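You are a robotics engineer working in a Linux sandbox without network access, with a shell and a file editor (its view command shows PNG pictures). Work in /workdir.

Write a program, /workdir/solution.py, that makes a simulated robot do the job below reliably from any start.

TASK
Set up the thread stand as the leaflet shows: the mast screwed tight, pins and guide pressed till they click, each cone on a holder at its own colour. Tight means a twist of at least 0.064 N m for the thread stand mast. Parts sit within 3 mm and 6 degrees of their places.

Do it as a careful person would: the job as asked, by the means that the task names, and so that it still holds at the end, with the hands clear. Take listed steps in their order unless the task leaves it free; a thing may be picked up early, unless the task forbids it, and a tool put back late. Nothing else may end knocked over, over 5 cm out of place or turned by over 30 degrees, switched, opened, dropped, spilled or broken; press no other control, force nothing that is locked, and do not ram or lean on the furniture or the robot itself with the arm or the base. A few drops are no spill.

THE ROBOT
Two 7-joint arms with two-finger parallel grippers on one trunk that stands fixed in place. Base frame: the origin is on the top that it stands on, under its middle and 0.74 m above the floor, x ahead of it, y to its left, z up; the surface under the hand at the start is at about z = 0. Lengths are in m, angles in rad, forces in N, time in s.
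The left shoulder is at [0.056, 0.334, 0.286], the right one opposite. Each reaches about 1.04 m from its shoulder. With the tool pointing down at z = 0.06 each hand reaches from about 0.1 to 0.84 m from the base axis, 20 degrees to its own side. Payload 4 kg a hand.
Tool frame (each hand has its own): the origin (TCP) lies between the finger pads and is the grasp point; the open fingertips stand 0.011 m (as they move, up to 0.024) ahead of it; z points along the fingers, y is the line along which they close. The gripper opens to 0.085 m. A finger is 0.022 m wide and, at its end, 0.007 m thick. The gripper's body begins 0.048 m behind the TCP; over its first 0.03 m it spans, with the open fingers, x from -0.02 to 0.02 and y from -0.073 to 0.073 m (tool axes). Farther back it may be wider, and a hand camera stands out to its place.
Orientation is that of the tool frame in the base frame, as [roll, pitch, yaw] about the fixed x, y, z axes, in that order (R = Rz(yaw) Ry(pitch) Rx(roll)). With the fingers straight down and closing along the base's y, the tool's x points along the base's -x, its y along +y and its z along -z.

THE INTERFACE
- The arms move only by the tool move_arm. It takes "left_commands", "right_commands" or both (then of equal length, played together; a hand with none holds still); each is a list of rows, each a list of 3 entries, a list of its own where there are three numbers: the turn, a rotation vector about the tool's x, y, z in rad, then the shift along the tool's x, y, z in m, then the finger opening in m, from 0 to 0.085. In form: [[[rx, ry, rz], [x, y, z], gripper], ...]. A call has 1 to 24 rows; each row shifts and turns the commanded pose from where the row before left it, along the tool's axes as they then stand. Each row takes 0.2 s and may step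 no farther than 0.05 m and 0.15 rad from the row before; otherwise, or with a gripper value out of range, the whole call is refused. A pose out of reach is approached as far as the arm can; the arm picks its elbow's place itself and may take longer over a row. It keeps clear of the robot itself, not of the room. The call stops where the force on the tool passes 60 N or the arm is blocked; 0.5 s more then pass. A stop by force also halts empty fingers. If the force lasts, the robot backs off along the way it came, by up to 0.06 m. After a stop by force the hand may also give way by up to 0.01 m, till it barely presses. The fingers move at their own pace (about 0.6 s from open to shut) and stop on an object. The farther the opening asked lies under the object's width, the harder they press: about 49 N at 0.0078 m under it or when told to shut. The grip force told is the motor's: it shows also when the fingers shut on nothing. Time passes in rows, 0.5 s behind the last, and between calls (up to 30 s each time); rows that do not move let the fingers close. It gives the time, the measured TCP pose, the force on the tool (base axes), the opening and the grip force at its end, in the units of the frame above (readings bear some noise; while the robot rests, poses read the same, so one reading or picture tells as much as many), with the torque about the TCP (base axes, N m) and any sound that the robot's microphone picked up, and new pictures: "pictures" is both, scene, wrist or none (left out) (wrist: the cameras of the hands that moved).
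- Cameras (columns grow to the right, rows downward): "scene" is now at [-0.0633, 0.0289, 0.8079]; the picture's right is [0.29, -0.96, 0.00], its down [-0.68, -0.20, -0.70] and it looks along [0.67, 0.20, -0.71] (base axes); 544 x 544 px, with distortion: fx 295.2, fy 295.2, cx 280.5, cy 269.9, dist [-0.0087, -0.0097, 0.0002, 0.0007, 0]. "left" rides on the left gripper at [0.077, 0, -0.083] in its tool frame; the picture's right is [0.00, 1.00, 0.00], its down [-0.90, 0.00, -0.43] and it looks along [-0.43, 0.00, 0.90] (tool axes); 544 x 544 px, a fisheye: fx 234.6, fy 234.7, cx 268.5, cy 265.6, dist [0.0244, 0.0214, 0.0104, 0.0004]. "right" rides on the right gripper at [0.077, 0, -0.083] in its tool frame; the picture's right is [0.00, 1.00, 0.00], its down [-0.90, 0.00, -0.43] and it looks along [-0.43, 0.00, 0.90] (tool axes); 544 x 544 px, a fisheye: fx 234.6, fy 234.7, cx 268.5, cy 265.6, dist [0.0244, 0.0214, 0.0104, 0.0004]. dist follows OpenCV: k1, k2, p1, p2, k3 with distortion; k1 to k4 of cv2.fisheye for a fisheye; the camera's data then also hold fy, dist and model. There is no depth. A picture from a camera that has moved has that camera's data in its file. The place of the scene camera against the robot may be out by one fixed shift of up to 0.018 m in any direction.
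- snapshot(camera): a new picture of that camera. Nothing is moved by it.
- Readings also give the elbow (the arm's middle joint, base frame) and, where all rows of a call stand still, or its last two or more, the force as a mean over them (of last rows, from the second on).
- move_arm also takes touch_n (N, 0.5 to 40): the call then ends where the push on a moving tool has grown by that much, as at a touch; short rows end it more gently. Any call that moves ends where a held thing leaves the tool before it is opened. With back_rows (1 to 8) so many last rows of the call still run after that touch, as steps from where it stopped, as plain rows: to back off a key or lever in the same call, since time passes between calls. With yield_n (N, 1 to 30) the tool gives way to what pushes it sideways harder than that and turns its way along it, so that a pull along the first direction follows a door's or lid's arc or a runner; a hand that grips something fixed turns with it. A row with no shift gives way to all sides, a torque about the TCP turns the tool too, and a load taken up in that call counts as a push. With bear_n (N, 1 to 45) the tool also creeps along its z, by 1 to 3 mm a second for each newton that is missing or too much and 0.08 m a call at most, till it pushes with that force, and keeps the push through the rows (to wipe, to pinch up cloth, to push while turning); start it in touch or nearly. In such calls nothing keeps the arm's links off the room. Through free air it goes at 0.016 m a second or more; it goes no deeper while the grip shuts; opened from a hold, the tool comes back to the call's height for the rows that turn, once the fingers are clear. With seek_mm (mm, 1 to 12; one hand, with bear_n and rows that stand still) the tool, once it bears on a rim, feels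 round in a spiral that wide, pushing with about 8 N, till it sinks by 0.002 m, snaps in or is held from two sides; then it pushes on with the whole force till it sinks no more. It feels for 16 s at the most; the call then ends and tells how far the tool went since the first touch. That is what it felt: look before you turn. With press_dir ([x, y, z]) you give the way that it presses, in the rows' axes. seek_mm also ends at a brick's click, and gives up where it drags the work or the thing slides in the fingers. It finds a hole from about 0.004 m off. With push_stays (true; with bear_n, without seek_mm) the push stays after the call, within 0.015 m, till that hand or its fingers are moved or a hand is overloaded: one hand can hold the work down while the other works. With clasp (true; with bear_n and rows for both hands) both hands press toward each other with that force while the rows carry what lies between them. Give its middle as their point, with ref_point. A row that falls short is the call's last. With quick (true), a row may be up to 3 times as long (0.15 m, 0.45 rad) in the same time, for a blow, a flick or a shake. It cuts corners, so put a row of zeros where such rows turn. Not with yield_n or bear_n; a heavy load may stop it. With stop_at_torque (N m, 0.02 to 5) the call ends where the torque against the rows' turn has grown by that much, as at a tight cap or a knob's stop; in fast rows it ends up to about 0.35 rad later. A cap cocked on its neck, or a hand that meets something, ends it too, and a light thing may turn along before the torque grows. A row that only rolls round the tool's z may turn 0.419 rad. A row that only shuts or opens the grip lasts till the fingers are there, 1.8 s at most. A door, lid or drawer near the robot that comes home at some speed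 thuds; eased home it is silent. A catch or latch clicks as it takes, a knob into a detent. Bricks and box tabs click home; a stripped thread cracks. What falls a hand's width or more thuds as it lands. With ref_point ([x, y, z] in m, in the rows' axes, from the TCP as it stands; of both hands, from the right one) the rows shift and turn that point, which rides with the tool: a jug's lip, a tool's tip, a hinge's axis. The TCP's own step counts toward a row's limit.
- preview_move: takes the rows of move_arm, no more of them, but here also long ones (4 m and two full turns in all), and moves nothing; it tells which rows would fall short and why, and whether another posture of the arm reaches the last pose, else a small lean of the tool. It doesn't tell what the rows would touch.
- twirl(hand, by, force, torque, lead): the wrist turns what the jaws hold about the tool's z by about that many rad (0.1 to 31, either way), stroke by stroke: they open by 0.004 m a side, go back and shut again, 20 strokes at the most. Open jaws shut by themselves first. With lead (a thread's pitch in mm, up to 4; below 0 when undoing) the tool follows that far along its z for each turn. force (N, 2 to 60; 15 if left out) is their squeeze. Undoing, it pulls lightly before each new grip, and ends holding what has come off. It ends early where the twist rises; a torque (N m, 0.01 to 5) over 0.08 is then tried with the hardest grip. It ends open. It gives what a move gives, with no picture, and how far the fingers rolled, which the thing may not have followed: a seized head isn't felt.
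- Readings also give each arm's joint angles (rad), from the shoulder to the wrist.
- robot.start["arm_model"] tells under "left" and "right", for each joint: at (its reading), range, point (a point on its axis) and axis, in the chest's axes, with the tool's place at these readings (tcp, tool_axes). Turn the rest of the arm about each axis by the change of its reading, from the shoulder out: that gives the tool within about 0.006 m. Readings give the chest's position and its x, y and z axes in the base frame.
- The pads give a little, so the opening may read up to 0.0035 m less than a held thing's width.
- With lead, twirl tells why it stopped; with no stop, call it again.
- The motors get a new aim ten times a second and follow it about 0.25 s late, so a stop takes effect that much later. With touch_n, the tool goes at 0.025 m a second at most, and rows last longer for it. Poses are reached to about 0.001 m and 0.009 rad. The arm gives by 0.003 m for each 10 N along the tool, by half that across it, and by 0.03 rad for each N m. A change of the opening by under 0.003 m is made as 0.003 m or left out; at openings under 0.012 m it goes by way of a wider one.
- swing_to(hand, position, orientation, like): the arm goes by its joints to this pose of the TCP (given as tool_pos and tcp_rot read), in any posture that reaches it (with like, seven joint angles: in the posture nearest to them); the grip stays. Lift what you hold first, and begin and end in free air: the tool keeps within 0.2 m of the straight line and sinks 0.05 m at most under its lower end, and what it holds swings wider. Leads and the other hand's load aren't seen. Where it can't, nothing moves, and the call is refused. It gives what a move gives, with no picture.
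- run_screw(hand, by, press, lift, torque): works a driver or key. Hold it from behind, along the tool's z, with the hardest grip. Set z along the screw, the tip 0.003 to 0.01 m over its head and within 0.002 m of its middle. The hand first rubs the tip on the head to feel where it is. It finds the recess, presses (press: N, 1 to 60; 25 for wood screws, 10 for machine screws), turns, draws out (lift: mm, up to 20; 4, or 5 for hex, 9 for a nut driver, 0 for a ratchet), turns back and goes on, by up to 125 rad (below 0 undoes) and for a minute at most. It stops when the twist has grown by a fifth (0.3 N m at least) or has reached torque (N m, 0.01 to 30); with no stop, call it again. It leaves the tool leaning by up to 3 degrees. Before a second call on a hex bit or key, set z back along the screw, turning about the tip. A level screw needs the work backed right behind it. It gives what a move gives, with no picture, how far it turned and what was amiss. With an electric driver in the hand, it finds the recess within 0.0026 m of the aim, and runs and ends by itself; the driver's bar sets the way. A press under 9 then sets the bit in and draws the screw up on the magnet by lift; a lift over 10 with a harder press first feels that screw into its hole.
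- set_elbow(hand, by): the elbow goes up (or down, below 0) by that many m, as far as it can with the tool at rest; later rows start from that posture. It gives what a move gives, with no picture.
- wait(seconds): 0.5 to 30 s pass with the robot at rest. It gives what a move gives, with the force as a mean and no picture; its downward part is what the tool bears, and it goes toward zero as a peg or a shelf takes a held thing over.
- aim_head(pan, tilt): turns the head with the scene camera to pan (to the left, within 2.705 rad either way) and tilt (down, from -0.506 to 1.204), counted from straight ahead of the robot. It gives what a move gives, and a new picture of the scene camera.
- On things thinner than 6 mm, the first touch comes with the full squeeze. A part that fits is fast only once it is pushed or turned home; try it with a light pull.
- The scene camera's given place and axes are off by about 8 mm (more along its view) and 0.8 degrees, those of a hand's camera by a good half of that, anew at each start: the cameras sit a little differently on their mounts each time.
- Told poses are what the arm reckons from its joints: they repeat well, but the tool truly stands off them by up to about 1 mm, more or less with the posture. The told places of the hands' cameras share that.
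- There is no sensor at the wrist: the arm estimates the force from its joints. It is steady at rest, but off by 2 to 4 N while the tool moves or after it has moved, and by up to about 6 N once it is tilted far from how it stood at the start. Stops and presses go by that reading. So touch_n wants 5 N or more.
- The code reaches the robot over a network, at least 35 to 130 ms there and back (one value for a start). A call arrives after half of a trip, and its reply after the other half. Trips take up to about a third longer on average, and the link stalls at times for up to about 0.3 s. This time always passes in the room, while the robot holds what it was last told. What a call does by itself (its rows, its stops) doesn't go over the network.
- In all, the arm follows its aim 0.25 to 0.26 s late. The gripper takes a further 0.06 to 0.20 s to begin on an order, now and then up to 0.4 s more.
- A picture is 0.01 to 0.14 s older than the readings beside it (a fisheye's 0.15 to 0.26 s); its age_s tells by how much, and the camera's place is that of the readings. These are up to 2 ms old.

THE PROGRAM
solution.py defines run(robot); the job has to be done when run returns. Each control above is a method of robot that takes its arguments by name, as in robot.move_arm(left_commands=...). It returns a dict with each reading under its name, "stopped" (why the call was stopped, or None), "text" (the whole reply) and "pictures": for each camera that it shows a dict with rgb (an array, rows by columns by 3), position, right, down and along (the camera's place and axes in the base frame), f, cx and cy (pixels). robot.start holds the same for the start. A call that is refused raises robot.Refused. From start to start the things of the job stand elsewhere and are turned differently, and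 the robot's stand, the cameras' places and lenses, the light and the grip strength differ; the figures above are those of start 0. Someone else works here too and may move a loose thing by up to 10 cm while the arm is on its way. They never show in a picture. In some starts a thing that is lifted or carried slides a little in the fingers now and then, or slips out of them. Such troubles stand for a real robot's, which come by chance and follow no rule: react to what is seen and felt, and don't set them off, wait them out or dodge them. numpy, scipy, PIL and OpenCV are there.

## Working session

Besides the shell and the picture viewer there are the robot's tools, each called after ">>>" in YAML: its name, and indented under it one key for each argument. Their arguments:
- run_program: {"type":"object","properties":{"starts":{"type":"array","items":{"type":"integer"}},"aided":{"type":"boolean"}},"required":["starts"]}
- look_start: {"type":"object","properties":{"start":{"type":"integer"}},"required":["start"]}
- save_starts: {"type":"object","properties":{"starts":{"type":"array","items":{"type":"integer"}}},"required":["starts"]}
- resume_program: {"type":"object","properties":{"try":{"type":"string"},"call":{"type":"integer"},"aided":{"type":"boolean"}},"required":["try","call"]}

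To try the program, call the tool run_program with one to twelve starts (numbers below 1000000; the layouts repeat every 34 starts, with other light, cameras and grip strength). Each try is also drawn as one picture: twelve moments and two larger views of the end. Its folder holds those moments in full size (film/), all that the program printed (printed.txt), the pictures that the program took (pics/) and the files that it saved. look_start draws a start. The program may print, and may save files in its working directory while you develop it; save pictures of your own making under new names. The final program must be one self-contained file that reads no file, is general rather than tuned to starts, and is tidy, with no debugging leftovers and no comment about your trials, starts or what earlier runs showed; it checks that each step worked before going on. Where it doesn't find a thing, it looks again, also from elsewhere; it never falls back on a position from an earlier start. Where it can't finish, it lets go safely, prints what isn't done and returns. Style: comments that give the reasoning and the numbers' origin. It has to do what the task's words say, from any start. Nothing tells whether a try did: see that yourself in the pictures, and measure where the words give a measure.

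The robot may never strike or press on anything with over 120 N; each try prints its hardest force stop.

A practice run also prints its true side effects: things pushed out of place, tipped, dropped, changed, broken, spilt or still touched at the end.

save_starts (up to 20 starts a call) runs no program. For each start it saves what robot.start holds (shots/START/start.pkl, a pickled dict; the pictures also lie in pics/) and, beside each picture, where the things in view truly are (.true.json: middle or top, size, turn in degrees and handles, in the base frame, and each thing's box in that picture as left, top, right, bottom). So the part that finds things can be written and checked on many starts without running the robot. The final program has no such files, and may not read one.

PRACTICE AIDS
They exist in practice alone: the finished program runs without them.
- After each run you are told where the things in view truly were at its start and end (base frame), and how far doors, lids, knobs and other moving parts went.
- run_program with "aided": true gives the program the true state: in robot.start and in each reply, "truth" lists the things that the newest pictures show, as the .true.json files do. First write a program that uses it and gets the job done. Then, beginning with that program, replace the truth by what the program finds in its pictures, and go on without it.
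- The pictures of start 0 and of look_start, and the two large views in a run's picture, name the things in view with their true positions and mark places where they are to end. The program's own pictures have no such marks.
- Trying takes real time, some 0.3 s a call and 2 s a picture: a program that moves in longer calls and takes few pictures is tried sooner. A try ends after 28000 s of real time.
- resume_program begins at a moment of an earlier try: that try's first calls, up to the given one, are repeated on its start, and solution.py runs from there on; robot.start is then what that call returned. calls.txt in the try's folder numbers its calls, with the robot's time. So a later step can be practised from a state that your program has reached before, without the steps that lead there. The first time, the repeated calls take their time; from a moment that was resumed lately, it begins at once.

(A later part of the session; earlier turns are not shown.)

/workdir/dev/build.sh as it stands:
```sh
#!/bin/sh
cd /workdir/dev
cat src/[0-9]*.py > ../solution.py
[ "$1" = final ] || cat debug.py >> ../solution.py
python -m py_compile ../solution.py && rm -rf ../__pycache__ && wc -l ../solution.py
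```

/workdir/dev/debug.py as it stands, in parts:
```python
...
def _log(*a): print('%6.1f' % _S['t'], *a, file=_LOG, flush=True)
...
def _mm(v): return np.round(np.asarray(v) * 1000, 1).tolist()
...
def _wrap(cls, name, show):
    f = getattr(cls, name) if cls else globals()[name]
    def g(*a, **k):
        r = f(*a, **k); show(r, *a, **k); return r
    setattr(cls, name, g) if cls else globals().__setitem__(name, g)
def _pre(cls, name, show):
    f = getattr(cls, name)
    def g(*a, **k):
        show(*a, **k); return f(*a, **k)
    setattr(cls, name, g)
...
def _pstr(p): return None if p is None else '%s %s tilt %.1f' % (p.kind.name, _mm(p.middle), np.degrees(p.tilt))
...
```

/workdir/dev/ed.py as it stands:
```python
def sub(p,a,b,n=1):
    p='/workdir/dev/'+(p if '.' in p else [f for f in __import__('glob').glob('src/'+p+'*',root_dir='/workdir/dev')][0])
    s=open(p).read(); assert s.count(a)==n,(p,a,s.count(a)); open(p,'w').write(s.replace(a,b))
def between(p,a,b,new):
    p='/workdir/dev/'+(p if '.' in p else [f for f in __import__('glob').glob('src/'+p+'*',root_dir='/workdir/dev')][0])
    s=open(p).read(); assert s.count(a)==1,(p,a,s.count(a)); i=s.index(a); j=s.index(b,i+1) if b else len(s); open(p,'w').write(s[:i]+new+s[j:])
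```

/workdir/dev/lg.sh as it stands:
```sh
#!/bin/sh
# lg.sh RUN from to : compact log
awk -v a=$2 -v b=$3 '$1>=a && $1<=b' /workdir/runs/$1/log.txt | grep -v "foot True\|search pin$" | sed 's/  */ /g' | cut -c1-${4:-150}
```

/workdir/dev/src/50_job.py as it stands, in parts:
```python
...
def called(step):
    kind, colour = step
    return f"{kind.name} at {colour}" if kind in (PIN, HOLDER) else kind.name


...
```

```bash
cd /workdir/dev; cat debug.py t11.py mods.py; ls /workdir /workdir/runs
```

```text
# ---- development logging ----
import pickle as _pk, time as _tm, traceback as _tb
_LOG = open('log.txt', 'w'); _PICS = []; _S = {'t': 0, 'truth': None, 'job': None, 't0': _tm.time()}
np.set_printoptions(precision=4, suppress=True, linewidth=200)
def _log(*a): print('%6.1f' % _S['t'], *a, file=_LOG, flush=True)
_print = print
def print(*a, **k):
    _print(*a, **k)
    if 'file' not in k: _log('##', *a)
def _mm(v): return np.round(np.asarray(v) * 1000, 1).tolist()
def _ps(p): return None if p is None else (p.kind.name, p.base, p.axis)
def _wrap(cls, name, show):
    f = getattr(cls, name) if cls else globals()[name]
    def g(*a, **k):
        r = f(*a, **k); show(r, *a, **k); return r
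    setattr(cls, name, g) if cls else globals().__setitem__(name, g)
def _pre(cls, name, show):
    f = getattr(cls, name)
    def g(*a, **k):
        show(*a, **k); return f(*a, **k)
    setattr(cls, name, g)
class _Robot:
    def __init__(s, r): s.r = r; s.start = r.start; s.Refused = r.Refused; s.n = 0
    def __getattr__(s, name):
        def call(**k):
            r = getattr(s.r, name)(**k); s.n += 1; _S['t'] = r.get('time_s', _S['t']); _S['n'] = s.n
            if r.get('heard') or (r.get('stopped') and 'touch_n' not in k) or name == 'twirl' or (r.get('stopped') and 'as much as was asked' not in r['stopped']):
                _log('  call', s.n, name, r.get('stopped'), r.get('heard'), r.get('fingers rolled', ''))
            if name == 'preview_move' and 'every row is in reach' not in r['text']: _log('  preview', r['text'][:200])
            if name == 'snapshot':
                job = _S['job']; p = dict(r['pictures'][k['camera']]); p.update(hand=k['camera'], t=_S['t'], call=s.n, truth=r.get('truth'))
                for arm in job.arms:
                    if arm.side == k['camera']:
                        p.update(tool=(arm.pose.p, arm.pose.R), opening=arm.width, held=_ps(arm.held), mount=arm.eye.mount.copy(), gain=arm.eye.gain.copy(),
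                                 foot=(job.table.foot.centre, job.table.foot.yaw), loose=[_ps(x) for x in job.table.loose], collars=[_ps(x) for x in job.table.collars], done=[(d[0].name, d[1]) for d in job.table.done])
                _PICS.append(p); _truth(job, r.get('truth') or [])
            return r
        return call
_LAST = {}
def _truth(job, T):
    key = lambda k: {'pin': 'spool pin', 'holder': 'cone holder'}.get(k.name, k.name.replace(' ', ' thread '))
    for arm in job.arms:
        if arm.held:
            c = [t for t in T if t['name'].endswith(key(arm.held.kind))]
            if c:
                t = min(c, key=lambda t: length(t['centre'] - arm.load.middle))
                _log('  TRUE load off', _mm((t['centre'] - arm.load.middle) @ arm.pose.R), 'tilt %d/%.0f' % (t['tilt'], np.degrees(arm.load.tilt)))
    for t in T:
        old = _LAST.setdefault(t['name'], [])
        if old and min(length(np.array(t['centre']) - o) for o in old) > 0.003 and (len(old) >= 3 or t['name'] not in ('spool pin', 'cone holder')):
            if not any(a.held and t['name'].endswith(key(a.held.kind)) for a in job.arms): _log('  TRUE new place', t['name'], t['centre'], 'tilt', t['tilt'], 'yaw', t['yaw'])
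        if not old or min(length(np.array(t['centre']) - o) for o in old) > 0.003: old.append(np.array(t['centre']))
def _pstr(p): return None if p is None else '%s %s tilt %.1f' % (p.kind.name, _mm(p.middle), np.degrees(p.tilt))
_pre(Job, 'work', lambda s: _S.__setitem__('job', s))
_wrap(None, 'calibrate', lambda r, f, v: _log('calibrated', _mm(v[0].eye.mount), 'share %.2f' % r[1], _mm(r[0].centre)))
_wrap(None, 'search', lambda r, kind, *a, **k: _log('search', kind.name, *['| %s %.2f/%d' % (_pstr(f.part), f.share, f.count) for f in r]))
_pre(Job, 'take', lambda s, part, ways: _log('TAKE', _pstr(part), 'call', _S['n'], 'pic', len(_PICS), 'real %.0f' % (_tm.time() - _S['t0'])))
_wrap(Job, 'take', lambda arm, s, part, ways: _log('  took', arm.side, 'width', arm.width, 'slant %.0f' % np.degrees(slant(arm.pose)), 'held', _mm(arm.held.base), np.round(arm.held.axis, 3)))
_wrap(Job, 'locate', lambda r, s, part, views: _log('  locate', None if r is None else (_mm(r.middle - part.middle), round(float(np.degrees(r.tilt)), 1)), 'fit', _S['fit']))
_wrap(None, 'fit', lambda r, *a, **k: _S.__setitem__('fit', '%.2f/%d' % (r.share, r.count)))
_f0 = Job.follow_load
def _fl(s, arm, view):
    h = arm.held; e = fit([arm.load], [view], FIXED, FIXED, reaches=(1.5,)); _f0(s, arm, view); e2 = fit([arm.load], [view], FIXED, FIXED, reaches=(1.5,))
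    _log('  load pic', len(_PICS) - 1, 'moved', _mm(arm.held.base - h.base), '%.1f deg' % np.degrees(angle_between(h.axis, arm.held.axis)), 'share %.2f -> %.2f/%d' % (e.share, e2.share, e2.count))
Job.follow_load = _fl
_f1 = Job.follow_foot
def _ff(s, view, *a):
    f = s.table.foot; r = _f1(s, view, *a); _log('  foot', r, _mm(s.table.foot.centre - f.centre)[:2], _S['fit']); return r
Job.follow_foot = _ff
_wrap(Arm, 'lower', lambda r, s, by: _log('  lower', r, 'at', _mm(s.load.base if s.held else s.pose.p), 'push %.1f' % s.push, 'click', s.clicked))
_wrap(Arm, 'press', lambda r, s, *a: _log('  press', '%.1f' % r, 'at', _mm(s.load.base if s.held else s.pose.p), 'click', s.clicked))
_wrap(Job, 'is_seated', lambda r, s, step, view: _log('  seated', called(step), r, _S['fit'], 'pic', len(_PICS) - 1))
_wrap(Job, 'travel', lambda r, s, arm, goal: None if r else _log('  NO TRAVEL', arm.side, _mm(goal.p)))
_pre(Job, 'put_down', lambda s, arm, places: _log('  PUT DOWN tilt', places[0].tilt))
_run = run
def run(robot):
    try:
        _run(_Robot(robot))
    except Exception:
        _log(_tb.format_exc()); raise
    finally:
        _log('END real %.0f' % (_tm.time() - _S['t0'])); _pk.dump(_PICS, open('pics.pkl', 'wb'))
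from pv import *
class R: start={f'{s}_{k}':v for s in ('left','right') for k,v in dict(tcp_rot=[3.14,0,3.14],tool_pos=[.4,0,.3],grip_width=.08,force=[0,0,0]).items()}
rng=np.random.default_rng(1)
def mk(run,kind):
    P=load(f'/workdir/runs/{run}/pics.pkl'); p=[p for p in P if p.get('held') and p['held'][0].endswith(kind)][0]
    v,t,h=state(p); b=[x for q in P for x in things(q['truth'] or []) if 'board' in x['name']][0]
    bd=Board(np.r_[b['centre'][:2],BOARD_TOP],heading(rad(b['yaw'])),heading(rad(b['yaw']+90))); t.board=bd
    j=Job(R); j.table=t; j.workers=j.arms
    for a in j.arms: a.parked=True
    return j,h.kind
if __name__=='__main__':
  for kind in sys.argv[1:]:
    for run in ('020_start1','020_start4'):
        j,k=mk(run,kind); t=j.table; out=[]; t0=time.time()
        while len(out)<12:
            c=t.board.centre+rng.uniform(-.3,.3)*t.board.along+rng.uniform(-.17,.12)*t.board.toward_leaflet
            part=posed(k,at_height(c,BOARD_TOP+k.resting_height(rad(k.lying))),rad(k.lying),heading(rng.uniform(0,7)))
            if length((part.surface-t.foot.centre)[:,:2]).min()<.09 or min(length(q.surface[::5,None]-part.surface[::9]).min() for q in t.parts())<.006: continue
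            t.loose.append(part); w=next(j.ways_to_take(part,[j.place_for(s) for s in j.open_steps(k)]),None)
            if w and w[0]<6: out.append('%.1f/%.0f'%(w[0],np.degrees(slant(w[2]))))
            else: out.append('('+','.join('%.1f'%next(j.ways_to_take(part,j.free_places(k,tl,but=part)),NO_WAY)[0] for tl in rad(HANDLING[k].put_down))+'|%.1f r%.2f'%(min(next(grips(t,a.side,part,t.parts(part),LEANS,lambda h:0),NO_WAY)[0] for a in j.arms),min(length((part.middle-a.shoulder)[:2]) for a in j.arms))+')')
            t.loose.remove(part)
        print(kind,*out,'%.0fs'%(time.time()-t0))
import glob,pickle,sys,time
for _f in sorted(glob.glob('/workdir/dev/src/[0-9]*.py')):
    exec(compile(open(_f).read(),_f,'exec'),globals())
np.set_printoptions(precision=4,suppress=True,linewidth=200)
def load(f): return pickle.load(open(f,'rb'))
def things(T): return T['things'] if isinstance(T,dict) else T
def true_foot(T):
    f=[t for t in things(T) if 'foot' in t['name']][0]; return Foot(np.r_[f['centre'][:2],FOOT_TOP],rad(f['yaw']+30))
def mkview(p,eye): return View(p,eye,Pose(*p['tool']) if p.get('tool') is not None else None,p.get('opening',.085))
def overlay(view,parts,others=(),size=400,reach=1.5,pad=12):
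    e=find_edges(view,parts,others,reach)
    uv=view.pixels(np.concatenate([p.surface for p in parts])); c=(uv.min(0)+uv.max(0))/2; h=(uv.max(0)-uv.min(0)).max()/2+pad
    k=size/(2*h); M=np.array([[k,0,-(c[0]-h)*k],[0,k,-(c[1]-h)*k]])
    im=np.ascontiguousarray(np.clip(cv2.warpAffine(view.rgb*np.float32(view.eye.gain),M,(size,size),flags=cv2.INTER_CUBIC),0,255).astype(np.uint8)[:,:,::-1])
    for q,m,t in zip(view.pixels(e.points),e.miss,e.trust):
        cv2.circle(im,tuple(int(v*8) for v in M@[*q,1]),9,(0,255,0) if abs(m)<.9 and t>.3 else (255,0,255),-1,cv2.LINE_AA,3)
    return im
def tile(ims,cols,out='a.png'):
    ims=list(ims)
    while len(ims)%cols: ims.append(ims[0]*0)
    cv2.imwrite(out,np.vstack([np.hstack(ims[i:i+cols]) for i in range(0,len(ims),cols)]))
def label(im,s): cv2.putText(im,s,(3,14),0,.5,(0,255,255),1); return im
def data16(s,h):
    cal=load('/workdir/dev/cal16.pkl')[s,h]; eye=Eye(); eye.mount,eye.gain=cal[:2]
    P=load(f'/workdir/runs/016_start{s}/pics.pkl'); T={}
    for p in P:
        for t in things(p['truth']): T[t['name'],tuple(t['centre'])]=t
    return [mkview(p,eye) for p in P if p['hand']==h],Foot(cal[2],cal[3]),list(T.values())
def vs_truth(part,T):
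    key={'collar':'spool pin','pin':'spool pin','holder':'cone holder'}.get(part.kind.name,part.kind.name.replace(' ',' thread '))
    c=[t for t in T if t['name'].endswith(key)]
    if not c: return 'none'
    t=min(c,key=lambda t:length(np.array(t['centre'])-part.middle))
    return '%s tilt %.0f/%d'%(np.round((part.middle-t['centre'])*1000,1),np.degrees(part.tilt),t['tilt'])
/workdir:
dev
pics
runs
shots
solution.py
start0

/workdir/runs:
002_start1
004_start0
005_start0
006_start0
007_start20
008_start20
009_start20
010_start20
011_start20
012_start20
013_start20
014_start20
015_start20
016_start10
016_start15
016_start2
016_start29
017_start0
018_start0
019_start0
019_start10
019_start2
019_start20
020_start0
020_start1
020_start10
020_start15
020_start2
020_start3
020_start4
020_start6
020_start7
020_start8
```

View /workdir/start0/pics/000_scene.png

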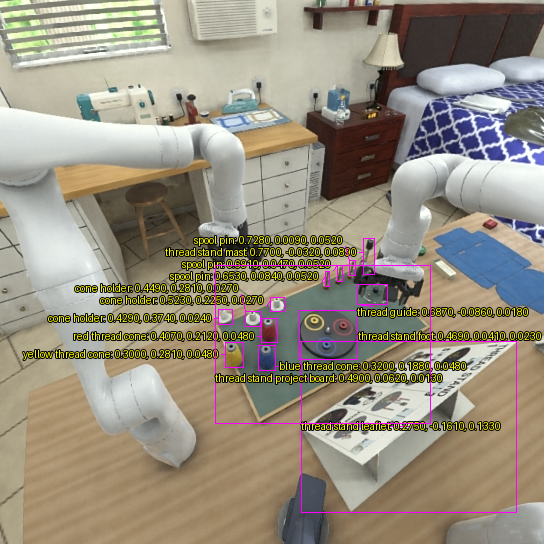

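```bash
cd /workdir/dev; cat pv.py; cat crop.py; ls ../runs/020_start0; ./lg.sh 020_start1 0 330
```

```text
# pv.py RUN out cols size idx:what ...   what: held | seat:<kind>:<colour> | loose:<name> | full
from mods import *
KINDS={k.name:k for k in [MAST,PIN,COLLAR,HOLDER,GUIDE,*CONES.values()]}
def state(p):
    eye=Eye(); eye.mount,eye.gain=p['mount'],p['gain']; v=mkview(p,eye); t=Table(); t.foot=Foot(*p['foot'])
    mk=lambda x:Part(KINDS[x[0]],x[1],x[2])
    t.loose=[mk(x) for x in p['loose']]; t.collars=[mk(x) for x in p['collars']]; t.done=[(KINDS[a],b) for a,b in p['done']]
    return v,t,(mk(p['held']).carried_by(v.tool) if p['held'] else None)
if __name__=='__main__':
    P=load(f'/workdir/runs/{sys.argv[1]}/pics.pkl'); ims=[]; size=int(sys.argv[3])
    for a in sys.argv[4:]:
        i,*w=a.split(':'); p=P[int(i)]
        if not w:
            ims.append(label(cv2.resize(np.ascontiguousarray(p['rgb'][:,:,::-1]),(size,size),interpolation=cv2.INTER_AREA),a)); continue
        v,t,held=state(p); raw=w[-1]=='raw'
        if w[0]=='held': parts=[held]; oth=[]
        elif w[0]=='last': parts=[t.stand[-1]]; oth=t.stand[:-1]+t.foot.bosses
        elif w[0]=='foot': parts=t.foot.bosses; oth=t.stand+([held] if held else [])
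        else: parts=[min([q for q in t.loose if w[0] in q.kind.name],key=lambda q:length(q.middle-v.tool.p))]; oth=t.parts(parts[0])
        if raw:
            f0=find_edges; import mods; mods.find_edges=lambda *a:Edges(np.zeros((0,3)),0,0,[],[],0,0)
        ims.append(label(overlay(v,parts,oth,size,pad=25),a))
        if raw: mods.find_edges=f0
    tile(ims,int(sys.argv[2]))
# crop.py cols size x0 y0 w RUN:idx ...
import sys,pickle,cv2,numpy as np
cols,size,x0,y0,w=map(int,sys.argv[1:6]); ims=[]; C={}
for a in sys.argv[6:]:
    r,ii=a.split(':')
    if r not in C: C[r]=pickle.load(open(f'/workdir/runs/{r}/pics.pkl','rb'))
    for i in ii.split(','):
        p=C[r][int(i)]; im=np.clip(p['rgb'][y0:y0+w,x0:x0+w]*p.get('gain',1),0,255).astype(np.uint8)[:,:,::-1]
        im=cv2.resize(np.ascontiguousarray(im),(size,size),interpolation=cv2.INTER_CUBIC); cv2.putText(im,r[-7:]+':'+i,(3,14),0,.5,(0,255,255),1); ims.append(im)
while len(ims)%cols: ims.append(ims[0]*0)
cv2.imwrite('a.png',np.vstack([np.hstack(ims[i:i+cols]) for i in range(0,len(ims),cols)]))
calls.txt
film
film.png
log.txt
pics
pics.pkl
printed.txt
solution.py
 63.7 calibrated [2.9, 2.0, -16.3, 7.7, 1.2, 5.9] share 0.97 [530.4, -33.3, 21.0]
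 106.2 calibrated [-0.9, 0.8, 0.1, -6.4, 6.3, 5.8] share 0.97 [528.8, -32.9, 21.0]
 106.2 search pin in its collar | pin in its collar [660.6, 8.7, 51.5] tilt 0.0 0.82/101 | pin in its collar [735.0, -64.3, 51.5] tilt 0.0 0.89/83 | p
 135.4 search pin in its collar | pin in its collar [660.6, 8.7, 51.5] tilt 0.0 0.82/101 | pin in its collar [735.2, -64.2, 51.5] tilt 0.0 0.88/92 | p
 135.4 search blue cone | blue cone [324.1, 107.4, 48.0] tilt 0.0 0.83/349
 135.4 search red cone | red cone [410.5, 132.9, 48.0] tilt 0.0 0.90/324
 135.4 search yellow cone | yellow cone [315.6, 207.0, 48.0] tilt 0.0 0.89/288
 135.4 search holder | holder [378.3, 277.5, 27.2] tilt 0.0 0.96/185 | holder [452.7, 202.9, 27.2] tilt 0.0 0.93/191 | holder [575.6, 127.0, 27.2] til
 135.4 search mast | mast [778.3, -104.9, 89.0] tilt 0.0 0.93/234
 135.4 search guide | guide [667.9, -140.6, 18.0] tilt 0.0 0.93/380
 135.4 TAKE mast [778.3, -104.9, 89.0] tilt 0.0 call 99 pic 15 real 226
 157.4 locate ([-0.3, 0.0, -0.0], 0.0) fit 0.82/145
 161.8 locate ([0.0, -0.1, -0.0], 0.0) fit 0.81/322
 164.6 took right width 0.022 slant 22 held [52.3, 0.0, 139.8] [-0.375 -0. -0.927]
 183.5 TRUE load off [-1.0, -0.2, 0.5] tilt 0/0
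 183.5 load pic 17 moved [-0.4, -0.4, 0.3] 0.3 deg share 0.81 -> 0.84/109
 188.7 TRUE load off [-1.2, -0.5, 0.6] tilt 0/0
 188.7 load pic 18 moved [-0.2, -0.2, 0.2] 0.1 deg share 0.84 -> 0.85/110
 193.7 lower True at [529.0, -33.0, 30.1] push 2.3 click False
 205.7 TRUE new place thread stand mast [0.53, -0.033, 0.11] tilt 0 yaw 95.0
 274.2 call 146 twirl None None 15.882
 325.5 call 147 twirl the twist at the wrist rose to the torque asked for None 8.762
```

```bash
cd /workdir/dev; python - <<'E'
from ed import *
sub('debug.py',"*['| %s %.2f/%d' % (_pstr(f.part), f.share, f.count) for f in r]","*['| %s' % _pstr(f) for f in r]")
sub('debug.py',"'%.2f/%d' % (r.share, r.count)","'%.2f/%.2f/%d' % (r.share, r.support, r.count)")
sub('debug.py',"'share %.2f -> %.2f/%d' % (e.share, e2.share, e2.count)","'support %.2f -> %.2f/%d' % (e.support, e2.support, e2.count)")
sub('debug.py',"lambda r, s, by: _log('  lower'","lambda r, s, by, force=7: _log('  lower', force")
sub('debug.py',"lambda r, s, step, view: _log('  seated'","lambda r, s, step, *a: _log('  seated'")
sub('debug.py',"_run = run\n","""_wrap(None, 'stands', lambda r, pin, *a: _log('  stands', _mm(pin.base), r))
_pre(Job, 'find', lambda s, kind: _log('FIND', kind.name, 'hint', None if s.hint is None else _mm(s.hint), 'call', _S['n'], 'pic', len(_PICS)))
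_pre(Job, 'press_home', lambda s, step: _log('PRESS HOME', called(step), 'call', _S['n']))
_run = run
""")
E
./build.sh; cat t3.py
```

```text
1904 ../solution.py
from mods import *
ims=[]; inst=[]
for s in (2,29,15,10):
    for h in ('left','right'):
        V,foot,T=data16(s,h); t=time.time()
        b,sc=spot_board(V,foot.centre); tb=[t for t in T if 'board' in t['name']][0]
        print(s,h,'board',np.round((b.centre-tb['centre'])[:2]*1000),round(np.degrees(np.arctan2(b.along[1],b.along[0]))),tb['yaw'],'%.2f %.1fs'%(sc,time.time()-t))
        known=foot.bosses
        for kind,n in [(c,1) for c in CONES.values()]+[(HOLDER,3),(COLLAR,3),(GUIDE,1),(MAST,1)]:
            t=time.time(); F=search(kind,V,b.centre,.44,known,n,lambda p:b.outside(p)<(.15 if kind is not COLLAR else -.015))
            print('  ',kind.name,'%.1fs'%(time.time()-t),*['| %.2f %d %s'%(f.share,f.count,vs_truth(f.part,T)) for f in F])
            known=known+[f.part for f in F]
        inst.append((s,h,[(p.kind.name,p.base,p.axis) for p in known]))
pickle.dump(inst,open('inst.pkl','wb'))
```

>>> run_program:
  starts: [0,6,8,10,15,20]
  aided: true

```text
start 0: the program ran to its end; ended at 977 s after 631 calls; force stops 0; side effects: none; picture: runs/021_start0/film.png
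truly, at the start (base frame, m): thread stand foot middle [0.469, 0.041, 0.023], turned 156.0 degrees; cone holder middle [0.523, 0.225, 0.027], turned -39.0 degrees; red thread cone middle [0.407, 0.212, 0.048], turned 135.0 degrees; cone holder middle [0.449, 0.281, 0.027], turned 135.0 degrees; yellow thread cone middle [0.3, 0.281, 0.048], turned -49.0 degrees; cone holder middle [0.429, 0.374, 0.024], turned 74.0 degrees; blue thread cone middle [0.32, 0.188, 0.048], turned 135.0 degrees; thread stand mast middle [0.77, -0.032, 0.089], turned 135.0 degrees; spool pin middle [0.653, 0.084, 0.052], turned 135.0 degrees; spool pin middle [0.691, 0.047, 0.052], turned 135.0 degrees; spool pin middle [0.728, 0.009, 0.052], turned 135.0 degrees; thread guide middle [0.687, -0.086, 0.018], turned -109.0 degrees; thread stand leaflet middle [0.275, -0.161, 0.133], turned 138.0 degrees; thread stand project board middle [0.49, 0.062, 0.013], turned 135.0 degrees
truly, at the end (base frame, m): thread stand foot middle [0.469, 0.041, 0.023], turned 156.0 degrees; cone holder middle [0.417, 0.036, 0.049], turned 123.0 degrees; red thread cone middle [0.5, 0.0, 0.074], turned 104.0 degrees; yellow thread cone middle [0.49, 0.088, 0.074], turned -20.0 degrees; cone holder middle [0.499, 0.0, 0.049], turned 110.0 degrees; blue thread cone middle [0.417, 0.037, 0.074], turned 57.0 degrees; thread stand mast middle [0.469, 0.041, 0.105], turned 140.0 degrees; spool pin middle [0.49, 0.089, 0.063], turned -98.0 degrees; spool pin middle [0.499, -0.001, 0.063], turned -107.0 degrees; spool pin middle [0.417, 0.036, 0.063], turned 33.0 degrees; thread guide middle [0.469, 0.041, 0.184], turned 6.0 degrees
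truly, parts that move: blue gift box right front ear turns from 90 (shut) to 0 (open) degrees: -0 at the start, -0 to -0 on the way, -0 at the end; blue gift box right side turns from 90 (shut) to 0 (open) degrees: -0 at the start, -0 to -0 on the way, -0 at the end
the mast slipped out of the fingers; trying again
the red cone is not where it was; trying again
the thread stand is set up

start 6: the program ran to its end; ended at 914 s after 606 calls; force stops 0; side effects: none; picture: runs/021_start6/film.png
truly, at the start (base frame, m): thread stand foot middle [0.453, 0.028, 0.023], turned 135.0 degrees; cone holder middle [0.501, 0.208, 0.027], turned 180.0 degrees; red thread cone middle [0.37, 0.179, 0.048], turned 135.0 degrees; cone holder middle [0.421, 0.267, 0.027], turned -105.0 degrees; yellow thread cone middle [0.31, 0.239, 0.048], turned 135.0 degrees; cone holder middle [0.379, 0.347, 0.025], turned 73.0 degrees; blue thread cone middle [0.264, 0.143, 0.048], turned 45.0 degrees; thread stand mast middle [0.732, -0.067, 0.089], turned 135.0 degrees; spool pin middle [0.615, 0.049, 0.052], turned 135.0 degrees; spool pin middle [0.653, 0.012, 0.052], turned 135.0 degrees; spool pin middle [0.69, -0.025, 0.052], turned 135.0 degrees; thread guide middle [0.592, -0.071, 0.018], turned 35.0 degrees; thread stand project board middle [0.453, 0.028, 0.013], turned 135.0 degrees; thread stand leaflet middle [0.233, -0.217, 0.133], turned 147.0 degrees
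truly, at the end (base frame, m): thread stand foot middle [0.453, 0.028, 0.023], turned 134.0 degrees; cone holder middle [0.402, 0.043, 0.049], turned 137.0 degrees; red thread cone middle [0.466, -0.023, 0.074], turned 105.0 degrees; cone holder middle [0.49, 0.065, 0.049], turned -62.0 degrees; yellow thread cone middle [0.489, 0.065, 0.074], turned 154.0 degrees; cone holder middle [0.465, -0.022, 0.049], turned 85.0 degrees; blue thread cone middle [0.402, 0.043, 0.074], turned -69.0 degrees; thread stand mast middle [0.453, 0.028, 0.105], turned 111.0 degrees; thread guide middle [0.453, 0.028, 0.184], turned -152.0 degrees
truly, parts that move: blue gift box right front ear turns from 90 (shut) to 0 (open) degrees: -0 at the start, -0 to -0 on the way, -0 at the end
the thread stand is set up

start 8: the program ran to its end; ended at 951 s after 617 calls; force stops 0; side effects: none; picture: runs/021_start8/film.png
truly, at the start (base frame, m): thread stand foot middle [0.506, -0.061, 0.023], turned 53.0 degrees; cone holder middle [0.552, 0.123, 0.027], turned 133.0 degrees; red thread cone middle [0.437, 0.137, 0.048], turned -55.0 degrees; cone holder middle [0.528, 0.193, 0.027], turned 20.0 degrees; yellow thread cone middle [0.329, 0.176, 0.048], turned -176.0 degrees; cone holder middle [0.445, 0.238, 0.027], turned 133.0 degrees; blue thread cone middle [0.366, 0.093, 0.048], turned 133.0 degrees; thread stand mast middle [0.806, -0.147, 0.089], turned 133.0 degrees; spool pin middle [0.694, -0.026, 0.052], turned 133.0 degrees; spool pin middle [0.73, -0.065, 0.052], turned 133.0 degrees; spool pin middle [0.766, -0.104, 0.052], turned 133.0 degrees; thread guide middle [0.694, -0.176, 0.018], turned 133.0 degrees; thread stand leaflet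 middle [0.301, -0.276, 0.133], turned 129.0 degrees; thread stand project board middle [0.53, -0.041, 0.013], turned 133.0 degrees
truly, at the end (base frame, m): thread stand foot middle [0.505, -0.061, 0.023], turned 53.0 degrees; cone holder middle [0.511, -0.01, 0.049], turned -6.0 degrees; red thread cone middle [0.459, -0.081, 0.074], turned -156.0 degrees; cone holder middle [0.547, -0.093, 0.049], turned -154.0 degrees; yellow thread cone middle [0.546, -0.093, 0.074], turned -98.0 degrees; cone holder middle [0.458, -0.081, 0.049], turned 22.0 degrees; blue thread cone middle [0.511, -0.01, 0.074], turned -29.0 degrees; thread stand mast middle [0.505, -0.061, 0.105], turned 92.0 degrees; spool pin middle [0.547, -0.092, 0.063], turned -151.0 degrees; spool pin middle [0.458, -0.081, 0.063], turned 121.0 degrees; spool pin middle [0.511, -0.01, 0.063], turned 79.0 degrees; thread guide middle [0.505, -0.061, 0.184], turned -64.0 degrees; thread stand leaflet middle [0.301, -0.276, 0.133], turned 129.0 degrees
truly, parts that move: blue gift box right front ear turns from 90 (shut) to 0 (open) degrees: -0 at the start, -0 to -0 on the way, -0 at the end
the thread stand is set up

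start 10: the program ran to its end; ended at 972 s after 643 calls; force stops 0; side effects: none; picture: runs/021_start10/film.png
truly, at the start (base frame, m): thread stand foot middle [0.555, -0.09, 0.023], turned 0.0 degrees; cone holder middle [0.764, -0.019, 0.025], turned -62.0 degrees; red thread cone middle [0.638, 0.115, 0.048], turned 90.0 degrees; cone holder middle [0.765, 0.092, 0.025], turned -75.0 degrees; yellow thread cone middle [0.638, 0.2, 0.048], turned 90.0 degrees; cone holder middle [0.705, 0.229, 0.027], turned 162.0 degrees; blue thread cone middle [0.56, 0.16, 0.048], turned 90.0 degrees; thread stand mast middle [0.72, -0.315, 0.089], turned 90.0 degrees; spool pin middle [0.72, -0.15, 0.052], turned 90.0 degrees; spool pin middle [0.72, -0.203, 0.052], turned 90.0 degrees; spool pin middle [0.72, -0.256, 0.052], turned 90.0 degrees; thread guide middle [0.618, -0.26, 0.018], turned 90.0 degrees; thread stand leaflet middle [0.269, -0.075, 0.133], turned 98.0 degrees; thread stand project board middle [0.59, -0.05, 0.013], turned 90.0 degrees; cologne carton middle [0.59, -0.595, 0.012], turned 176.0 degrees
truly, at the end (base frame, m): thread stand foot middle [0.556, -0.09, 0.023], turned -1.0 degrees; cone holder middle [0.555, -0.142, 0.049], turned -36.0 degrees; red thread cone middle [0.511, -0.063, 0.074], turned -60.0 degrees; cone holder middle [0.511, -0.064, 0.049], turned -53.0 degrees; yellow thread cone middle [0.555, -0.143, 0.074], turned -180.0 degrees; cone holder middle [0.601, -0.065, 0.049], turned 0.0 degrees; blue thread cone middle [0.601, -0.065, 0.074], turned -48.0 degrees; thread stand mast middle [0.556, -0.09, 0.105], turned -46.0 degrees; spool pin middle [0.601, -0.065, 0.063], turned -55.0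 degrees; spool pin middle [0.555, -0.142, 0.063], turned 168.0 degrees; thread guide middle [0.556, -0.09, 0.184], turned -108.0 degrees; blue gift box right lid wing middle [0.391, -0.693, 0.002], turned to 0.0 degrees (shut 90.0, open 0.0); gift box leaflet middle [0.142, -0.8, 0.133], turned 90.0 degrees; blue gift box right back ear middle [0.48, -0.682, 0.002], turned to 0.0 degrees (shut 90.0, open 0.0); blue gift box lid flap middle [0.313, -0.8, 0.002], turned to -0.0 degrees (shut 90.0, open 0.0); blue gift box lid middle [0.394, -0.8, 0.002], turned to -0.0 degrees (shut 90.0, open 0.0)
truly, parts that move: blue gift box right lid wing turns from 90 (shut) to 0 (open) degrees: 0 at the start, 0 to 0 on the way, 0 at the end; blue gift box right back ear turns from 90 (shut) to 0 (open) degrees: 0 at the start, 0 to 0 on the way, 0 at the end; blue gift box lid flap turns from 90 (shut) to 0 (open) degrees: -0 at the start, -0 to -0 on the way, -0 at the end; blue gift box right front ear turns from 90 (shut) to 0 (open) degrees: -0 at the start, -0 to -0 on the way, -0 at the end; blue gift box lid turns from 90 (shut) to 0 (open) degrees: -0 at the start, -0 to -0 on the way, -0 at the end
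the yellow cone is not where it was; trying again
the thread stand is set up

start 15: the program ran to its end; ended at 965 s after 617 calls; force stops 0; side effects: none; picture: runs/021_start15/film.png
truly, at the start (base frame, m): thread stand foot middle [0.455, 0.236, 0.023], turned 180.0 degrees; cone holder middle [0.369, 0.379, 0.027], turned -177.0 degrees; red thread cone middle [0.291, 0.285, 0.048], turned 180.0 degrees; cone holder middle [0.181, 0.412, 0.025], turned 120.0 degrees; yellow thread cone middle [0.136, 0.246, 0.044], turned -85.0 degrees; cone holder middle [0.158, 0.331, 0.027], turned 102.0 degrees; blue thread cone middle [0.245, 0.208, 0.048], turned 180.0 degrees; thread stand mast middle [0.722, 0.364, 0.089], turned 180.0 degrees; spool pin middle [0.557, 0.365, 0.052], turned 180.0 degrees; spool pin middle [0.61, 0.364, 0.052], turned 180.0 degrees; spool pin middle [0.663, 0.364, 0.052], turned 180.0 degrees; thread guide middle [0.67, 0.228, 0.018], turned -88.0 degrees; thread stand leaflet middle [0.462, -0.083, 0.133], turned -179.0 degrees; thread stand project board middle [0.455, 0.236, 0.013], turned 180.0 degrees
truly, at the end (base frame, m): thread stand foot middle [0.456, 0.236, 0.023], turned 179.0 degrees; red thread cone middle [0.501, 0.208, 0.074], turned 137.0 degrees; cone holder middle [0.501, 0.209, 0.049], turned 103.0 degrees; yellow thread cone middle [0.456, 0.289, 0.074], turned 40.0 degrees; cone holder middle [0.457, 0.288, 0.049], turned 122.0 degrees; blue thread cone middle [0.411, 0.209, 0.074], turned 101.0 degrees; thread stand mast middle [0.456, 0.236, 0.105], turned 55.0 degrees; spool pin middle [0.411, 0.21, 0.063], turned 54.0 degrees; thread guide middle [0.456, 0.236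, 0.184], turned 38.0 degrees
truly, parts that move: blue gift box right front ear turns from 90 (shut) to 0 (open) degrees: -0 at the start, -0 to -0 on the way, -0 at the end
the left arm was stopped: stopped in row 6 (left hand): the held thing left the tool; the commanded pose is now the measured one; trying again
the thread stand is set up

start 20: the program ran to its end; ended at 1019 s after 632 calls; force stops 0; side effects: none; picture: runs/021_start20/film.png
truly, at the start (base frame, m): thread stand foot middle [0.44, -0.086, 0.023], turned 85.0 degrees; cone holder middle [0.619, 0.015, 0.027], turned 106.0 degrees; red thread cone middle [0.507, 0.057, 0.048], turned 93.0 degrees; cone holder middle [0.646, 0.131, 0.027], turned 167.0 degrees; yellow thread cone middle [0.543, 0.209, 0.048], turned 90.0 degrees; cone holder middle [0.628, 0.241, 0.027], turned 170.0 degrees; blue thread cone middle [0.44, 0.189, 0.048], turned 62.0 degrees; thread stand mast middle [0.623, -0.306, 0.089], turned 90.0 degrees; spool pin middle [0.624, -0.141, 0.052], turned 90.0 degrees; spool pin middle [0.624, -0.194, 0.052], turned 90.0 degrees; spool pin middle [0.624, -0.247, 0.052], turned 90.0 degrees; thread guide middle [0.522, -0.251, 0.018], turned 90.0 degrees; thread stand project board middle [0.494, -0.041, 0.013], turned 90.0 degrees; thread stand leaflet middle [0.161, -0.024, 0.133], turned 90.0 degrees
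truly, at the end (base frame, m): thread stand foot middle [0.44, -0.086, 0.023], turned 85.0 degrees; cone holder middle [0.418, -0.04, 0.049], turned 113.0 degrees; red thread cone middle [0.412, -0.13, 0.074], turned 28.0 degrees; cone holder middle [0.411, -0.129, 0.049], turned 87.0 degrees; yellow thread cone middle [0.492, -0.091, 0.074], turned -156.0 degrees; cone holder middle [0.493, -0.091, 0.049], turned 54.0 degrees; blue thread cone middle [0.419, -0.04, 0.074], turned -123.0 degrees; thread stand mast middle [0.44, -0.086, 0.105], turned -106.0 degrees; spool pin middle [0.411, -0.129, 0.063], turned 22.0 degrees; spool pin middle [0.492, -0.091, 0.063], turned 146.0 degrees; spool pin middle [0.418, -0.039, 0.063], turned -97.0 degrees; thread guide middle [0.44, -0.086, 0.184], turned -109.0 degrees; blue gift box right back ear middle [0.38, -0.682, 0.002], turned to 0.0 degrees (shut 90.0, open 0.0); blue gift box right lid wing middle [0.291, -0.693, 0.002], turned to 0.0 degrees (shut 90.0, open 0.0); cologne carton middle [0.49, -0.595, 0.012], turned 176.0 degrees; blue gift box right side middle [0.47, -0.682, 0.002], turned to -0.0 degrees (shut 90.0, open 0.0)
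truly, parts that move: blue gift box right back ear turns from 90 (shut) to 0 (open) degrees: 0 at the start, 0 to 0 on the way, 0 at the end; blue gift box right lid wing turns from 90 (shut) to 0 (open) degrees: 0 at the start, 0 to 0 on the way, 0 at the end; blue gift box right side turns from 90 (shut) to 0 (open) degrees: -0 at the start, -0 to -0 on the way, -0 at the end; blue gift box right front ear turns from 90 (shut) to 0 (open) degrees: -0 at the start, -0 to -0 on the way, -0 at the end
the thread stand is set up
```

```bash
cd /workdir/dev; ./lg.sh 021_start0 130 420 | head -60; echo; grep -n "##" ../runs/021_start15/log.txt; grep -h END ../runs/021_*/log.txt
```

```text
 134.4 foot False [0.0, 0.0] 0.00/0.00/0
 134.4 locate ([-0.4, -0.2, -0.0], 0.0) fit 0.83/0.87/142
 140.9 locate ([0.3, 0.0, 0.0], 0.0) fit 0.75/0.83/318
 148.2 call 108 move_arm stopped in row 6 (right hand): the held thing left the tool; the commanded pose is now the measured one None 
 148.2 ## the mast slipped out of the fingers; trying again
 149.2 FIND mast hint [771.2, -33.1, 129.7] call 109 pic 17
 161.3 search mast | mast [772.0, -32.9, 89.0] tilt 0.0
 161.3 TAKE mast [772.0, -32.9, 89.0] tilt 0.0 call 118 pic 19 real 197
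 173.7 foot False [0.0, 0.0] 0.00/0.00/0
 173.7 locate ([0.1, -0.3, 0.0], 0.0) fit 0.81/0.88/142
 181.2 locate ([-0.0, 0.2, 0.0], 0.0) fit 0.75/0.83/318
 184.4 took right width 0.0212 slant 30 held [69.4, 0.0, 131.6] [-0.501 -0. -0.865]
 193.5 TRUE load off [1.4, 1.5, -0.7] tilt 0/0
 193.5 load pic 21 moved [0.2, 0.5, -0.2] 0.2 deg support 0.75 -> 0.81/132
 199.0 TRUE load off [1.6, 0.7, -1.2] tilt 0/0
 199.0 load pic 22 moved [-0.2, -0.0, 0.0] 0.1 deg support 0.79 -> 0.80/132
 207.3 lower 7 True at [469.2, 40.4, 30.2] push 0.4 click False
 220.1 TRUE new place thread stand mast [0.469, 0.041, 0.11] tilt 0 yaw 137.0
 289.1 call 170 twirl None None 16.057
 340.5 call 171 twirl the twist at the wrist rose to the torque asked for None 8.762
 351.9 call 172 twirl the twist at the wrist rose to the torque asked for None 0.035
 355.5 TRUE new place thread stand mast [0.469, 0.041, 0.105] tilt 0 yaw 139.0
 355.5 seated mast True 0.94/0.91/162 pic 24
 355.5 TAKE pin [729.2, 8.2, 51.5] tilt 0.0 call 176 pic 25 real 609
 364.9 locate ([-0.4, 0.3, -0.0], 0.0) fit 0.98/0.89/47
 369.2 locate ([0.2, 0.0, 0.0], 0.0) fit 0.97/0.89/109
 376.4 took right width 0.0081 slant 22 held [26.8, -0.0, 77.6] [-0.379 0. -0.925]
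 395.3 TRUE load off [0.7, 0.8, -0.6] tilt 0/0
 395.3 load pic 27 moved [0.0, 0.0, 0.0] 0.0 deg support 0.54 -> 0.54/10
 406.5 lower 7 True at [412.4, 29.7, 31.4] push 1.7 click False
 416.2 lower 7 True at [416.9, 35.1, 23.6] push 0.2 click False
 418.5 call 223 move_arm None snap 
 419.3 press 10.6 at [417.3, 35.0, 20.1] click True

153: 815.4 ## the left arm was stopped: stopped in row 6 (left hand): the held thing left the tool; the commanded pose is now the measured one; trying again
189: 965.0 ## the thread stand is set up
 977.3 END real 1948
 971.9 END real 1835
 965.0 END real 1906
1018.5 END real 2048
 914.3 END real 1835
 950.6 END real 2074
```

```bash
cd /workdir/dev; ./lg.sh 021_start15 770 900 | head -50; echo; sed -n 100,112p ../runs/021_start0/calls.txt | cut -c1-260; grep -h "##" ../runs/021_*/log.txt
```

```text
 775.7 TRUE load off [-0.3, 0.2, 1.1] tilt 0/0
 775.7 load pic 49 moved [-0.7, 0.1, 0.1] 0.2 deg support 0.60 -> 0.75/175
 779.6 TRUE load off [0.8, -0.1, 0.4] tilt 0/0
 779.6 load pic 50 moved [0.0, -0.2, -0.2] 0.1 deg support 0.62 -> 0.72/175
 790.8 lower 7 True at [410.6, 209.1, 36.2] push 2.6 click False
 795.1 TRUE new place blue thread cone [0.41, 0.209, 0.074] tilt 0 yaw 101.0
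 795.1 seated blue cone True 0.86/0.90/143 pic 51
 795.1 TAKE red cone [290.6, 285.6, 49.3] tilt 0.3 call 489 pic 52 real 1501
 804.8 locate ([0.1, -0.3, -1.3], 0.0) fit 0.95/0.95/167
 810.8 locate ([0.6, 0.0, 1.1], 0.0) fit 0.84/0.79/370
 815.4 call 504 move_arm stopped in row 6 (left hand): the held thing left the tool; the commanded pose is now the measured one None 
 815.4 ## the left arm was stopped: stopped in row 6 (left hand): the held thing left the tool; the commanded pose is now the measured one; trying aga
 817.5 FIND red cone hint [290.6, 285.6, 49.3] call 505 pic 54
 823.1 TRUE new place red thread cone [0.29, 0.282, 0.048] tilt 0 yaw 179.0
 829.6 seated red cone False 0.02/0.06/151 pic 55
 829.6 search red cone | red cone [289.5, 281.9, 48.0] tilt 0.0
 829.6 TAKE red cone [289.5, 281.9, 48.0] tilt 0.0 call 514 pic 56 real 1553
 838.0 locate ([-0.1, 0.1, 0.0], 0.0) fit 0.96/0.96/167
 844.0 locate ([0.4, -0.1, 0.8], 0.2) fit 0.86/0.83/370
 851.7 took left width 0.0388 slant 15 held [15.5, 0.0, 68.0] [-0.262 -0. -0.965]
 861.6 TRUE load off [-0.3, -0.3, 1.2] tilt 0/0
 861.6 load pic 58 moved [-0.4, -0.9, 0.0] 0.1 deg support 0.35 -> 0.80/176
 867.6 TRUE load off [0.3, 0.3, 0.9] tilt 0/0
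 867.6 load pic 59 moved [-0.3, 0.1, -0.1] 0.1 deg support 0.78 -> 0.86/174
 881.8 lower 7 True at [501.0, 209.0, 35.9] push 2.1 click False
 886.3 TRUE new place red thread cone [0.501, 0.208, 0.074] tilt 0 yaw 137.0
 886.3 seated red cone True 0.87/0.89/141 pic 60
 886.3 TAKE guide [670.4, 227.9, 18.0] tilt 0.0 call 558 pic 61 real 1672
 896.9 locate ([-0.1, -0.3, -0.0], 0.0) fit 0.87/0.94/137

100 140.9 s wait
101 141.0 s snapshot
102 141.9 s move_arm
103 142.7 s move_arm
104 143.5 s move_arm
105 144.2 s move_arm
106 145.3 s move_arm
107 146.5 s move_arm
108 148.2 s move_arm
109 149.2 s move_arm
110 149.3 s preview_move
111 150.6 s move_arm
112 154.0 s move_arm
 148.2 ## the mast slipped out of the fingers; trying again
 845.9 ## the red cone is not where it was; trying again
 977.3 ## the thread stand is set up
 707.4 ## the yellow cone is not where it was; trying again
 971.9 ## the thread stand is set up
 815.4 ## the left arm was stopped: stopped in row 6 (left hand): the held thing left the tool; the commanded pose is now the measured one; trying again
 965.0 ## the thread stand is set up
1018.5 ## the thread stand is set up
 914.3 ## the thread stand is set up
 950.6 ## the thread stand is set up
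```

```bash
cd /workdir/dev; ./lg.sh 021_start0 825 865 | head -20; echo; ./lg.sh 021_start10 690 730 | head -20; echo; for s in 0 6 8 10 15 20; do echo "== $s"; grep -c "lower 7" ../runs/021_start$s/log.txt; grep "NO TRAVEL\|preview\|PUT DOWN\|PRESS HOME\|lower 16\|FIND" ../runs/021_start$s/log.txt | cut -c1-160; grep "press " ../runs/021_start$s/log.txt | awk '{printf "%s/%s ", $3,$NF}'; echo; grep "seated" ../runs/021_start$s/log.txt | awk '{printf "%s ", $(NF-2)}'; echo; done
```

```text
 827.3 lower 7 True at [416.6, 37.0, 35.3] push 1.9 click False
 832.5 TRUE new place blue thread cone [0.417, 0.037, 0.074] tilt 0 yaw 57.0
 832.5 seated blue cone True 0.82/0.84/135 pic 58
 832.5 TAKE red cone [408.1, 210.8, 48.0] tilt 0.0 call 519 pic 59 real 1636
 845.9 TRUE new place red thread cone [0.383, 0.274, 0.048] tilt 0 yaw 134.0
 845.9 locate None fit 0.00/0.00/179
 845.9 search red cone | red cone [382.7, 274.2, 48.0] tilt 0.0
 845.9 ## the red cone is not where it was; trying again
 847.7 TAKE red cone [382.7, 274.2, 48.0] tilt 0.0 call 528 pic 60 real 1656
 853.9 locate ([0.1, -0.3, -0.0], 0.0) fit 0.90/0.90/193
 858.9 locate ([0.0, 0.1, 1.1], 0.2) fit 0.89/0.84/409

 696.2 lower 7 True at [600.8, -65.3, 31.7] push 0.6 click False
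 700.5 TRUE new place cone holder [0.601, -0.065, 0.049] tilt 0 yaw 0.0
 700.5 seated holder at blue True 1.00/0.94/81 pic 44
 700.5 TAKE yellow cone [637.5, 199.6, 48.0] tilt 0.0 call 437 pic 45 real 1288
 707.4 foot False [0.0, 0.0] 0.00/0.00/0
 707.4 locate None fit 0.00/0.01/177
 707.4 search yellow cone | yellow cone [598.2, 204.3, 48.0] tilt 0.0
 707.4 ## the yellow cone is not where it was; trying again
 709.3 TAKE yellow cone [598.2, 204.3, 48.0] tilt 0.0 call 445 pic 46 real 1297
 717.2 locate ([-0.2, -0.8, 0.0], 0.0) fit 0.98/0.98/172
 725.1 locate ([-0.0, 0.1, 0.0], 0.0) fit 0.97/0.91/373

== 0
14
 149.2 FIND mast hint [771.2, -33.1, 129.7] call 109 pic 17
10.6/True 11.1/True 11.4/True 33.7/True 
0.94/0.91/162 0.99/0.89/89 0.94/0.91/90 1.00/0.97/88 0.86/0.89/140 0.82/0.84/135 0.71/0.74/141 
== 6
15
8.6/True 10.4/True 7.3/True 38.2/True 
0.88/0.83/166 1.00/0.93/83 0.92/0.86/84 0.99/0.88/84 0.82/0.87/132 0.84/0.87/124 0.71/0.75/134 
== 8
15
7.2/True 9.6/True 5.9/True 33.9/True 
0.91/0.87/167 0.99/0.96/86 1.00/0.96/92 1.00/0.97/88 0.89/0.92/130 0.81/0.85/134 0.83/0.85/131 
== 10
14
-0.6/True 9.5/True 10.4/True 26.8/True 
0.89/0.88/168 0.84/0.94/97 0.92/0.89/95 1.00/0.94/81 0.86/0.88/93 0.88/0.89/141 0.83/0.86/127 
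== 15
14
  79.5   NO TRAVEL right [447.9, 233.8, 150.0]
 817.5 FIND red cone hint [290.6, 285.6, 49.3] call 505 pic 54
7.9/True 11.5/True 10.5/True 46.9/True 
0.91/0.83/163 0.90/0.88/99 0.98/0.97/96 0.99/0.84/86 0.82/0.93/178 0.86/0.90/143 0.02/0.06/151 0.87/0.89/141 
== 20
15
10.2/True 11.3/True 8.9/True 45.1/True 
0.87/0.83/156 0.99/0.88/85 0.95/0.88/86 1.00/0.95/84 0.75/0.78/126 0.82/0.84/127 0.74/0.76/125 
```

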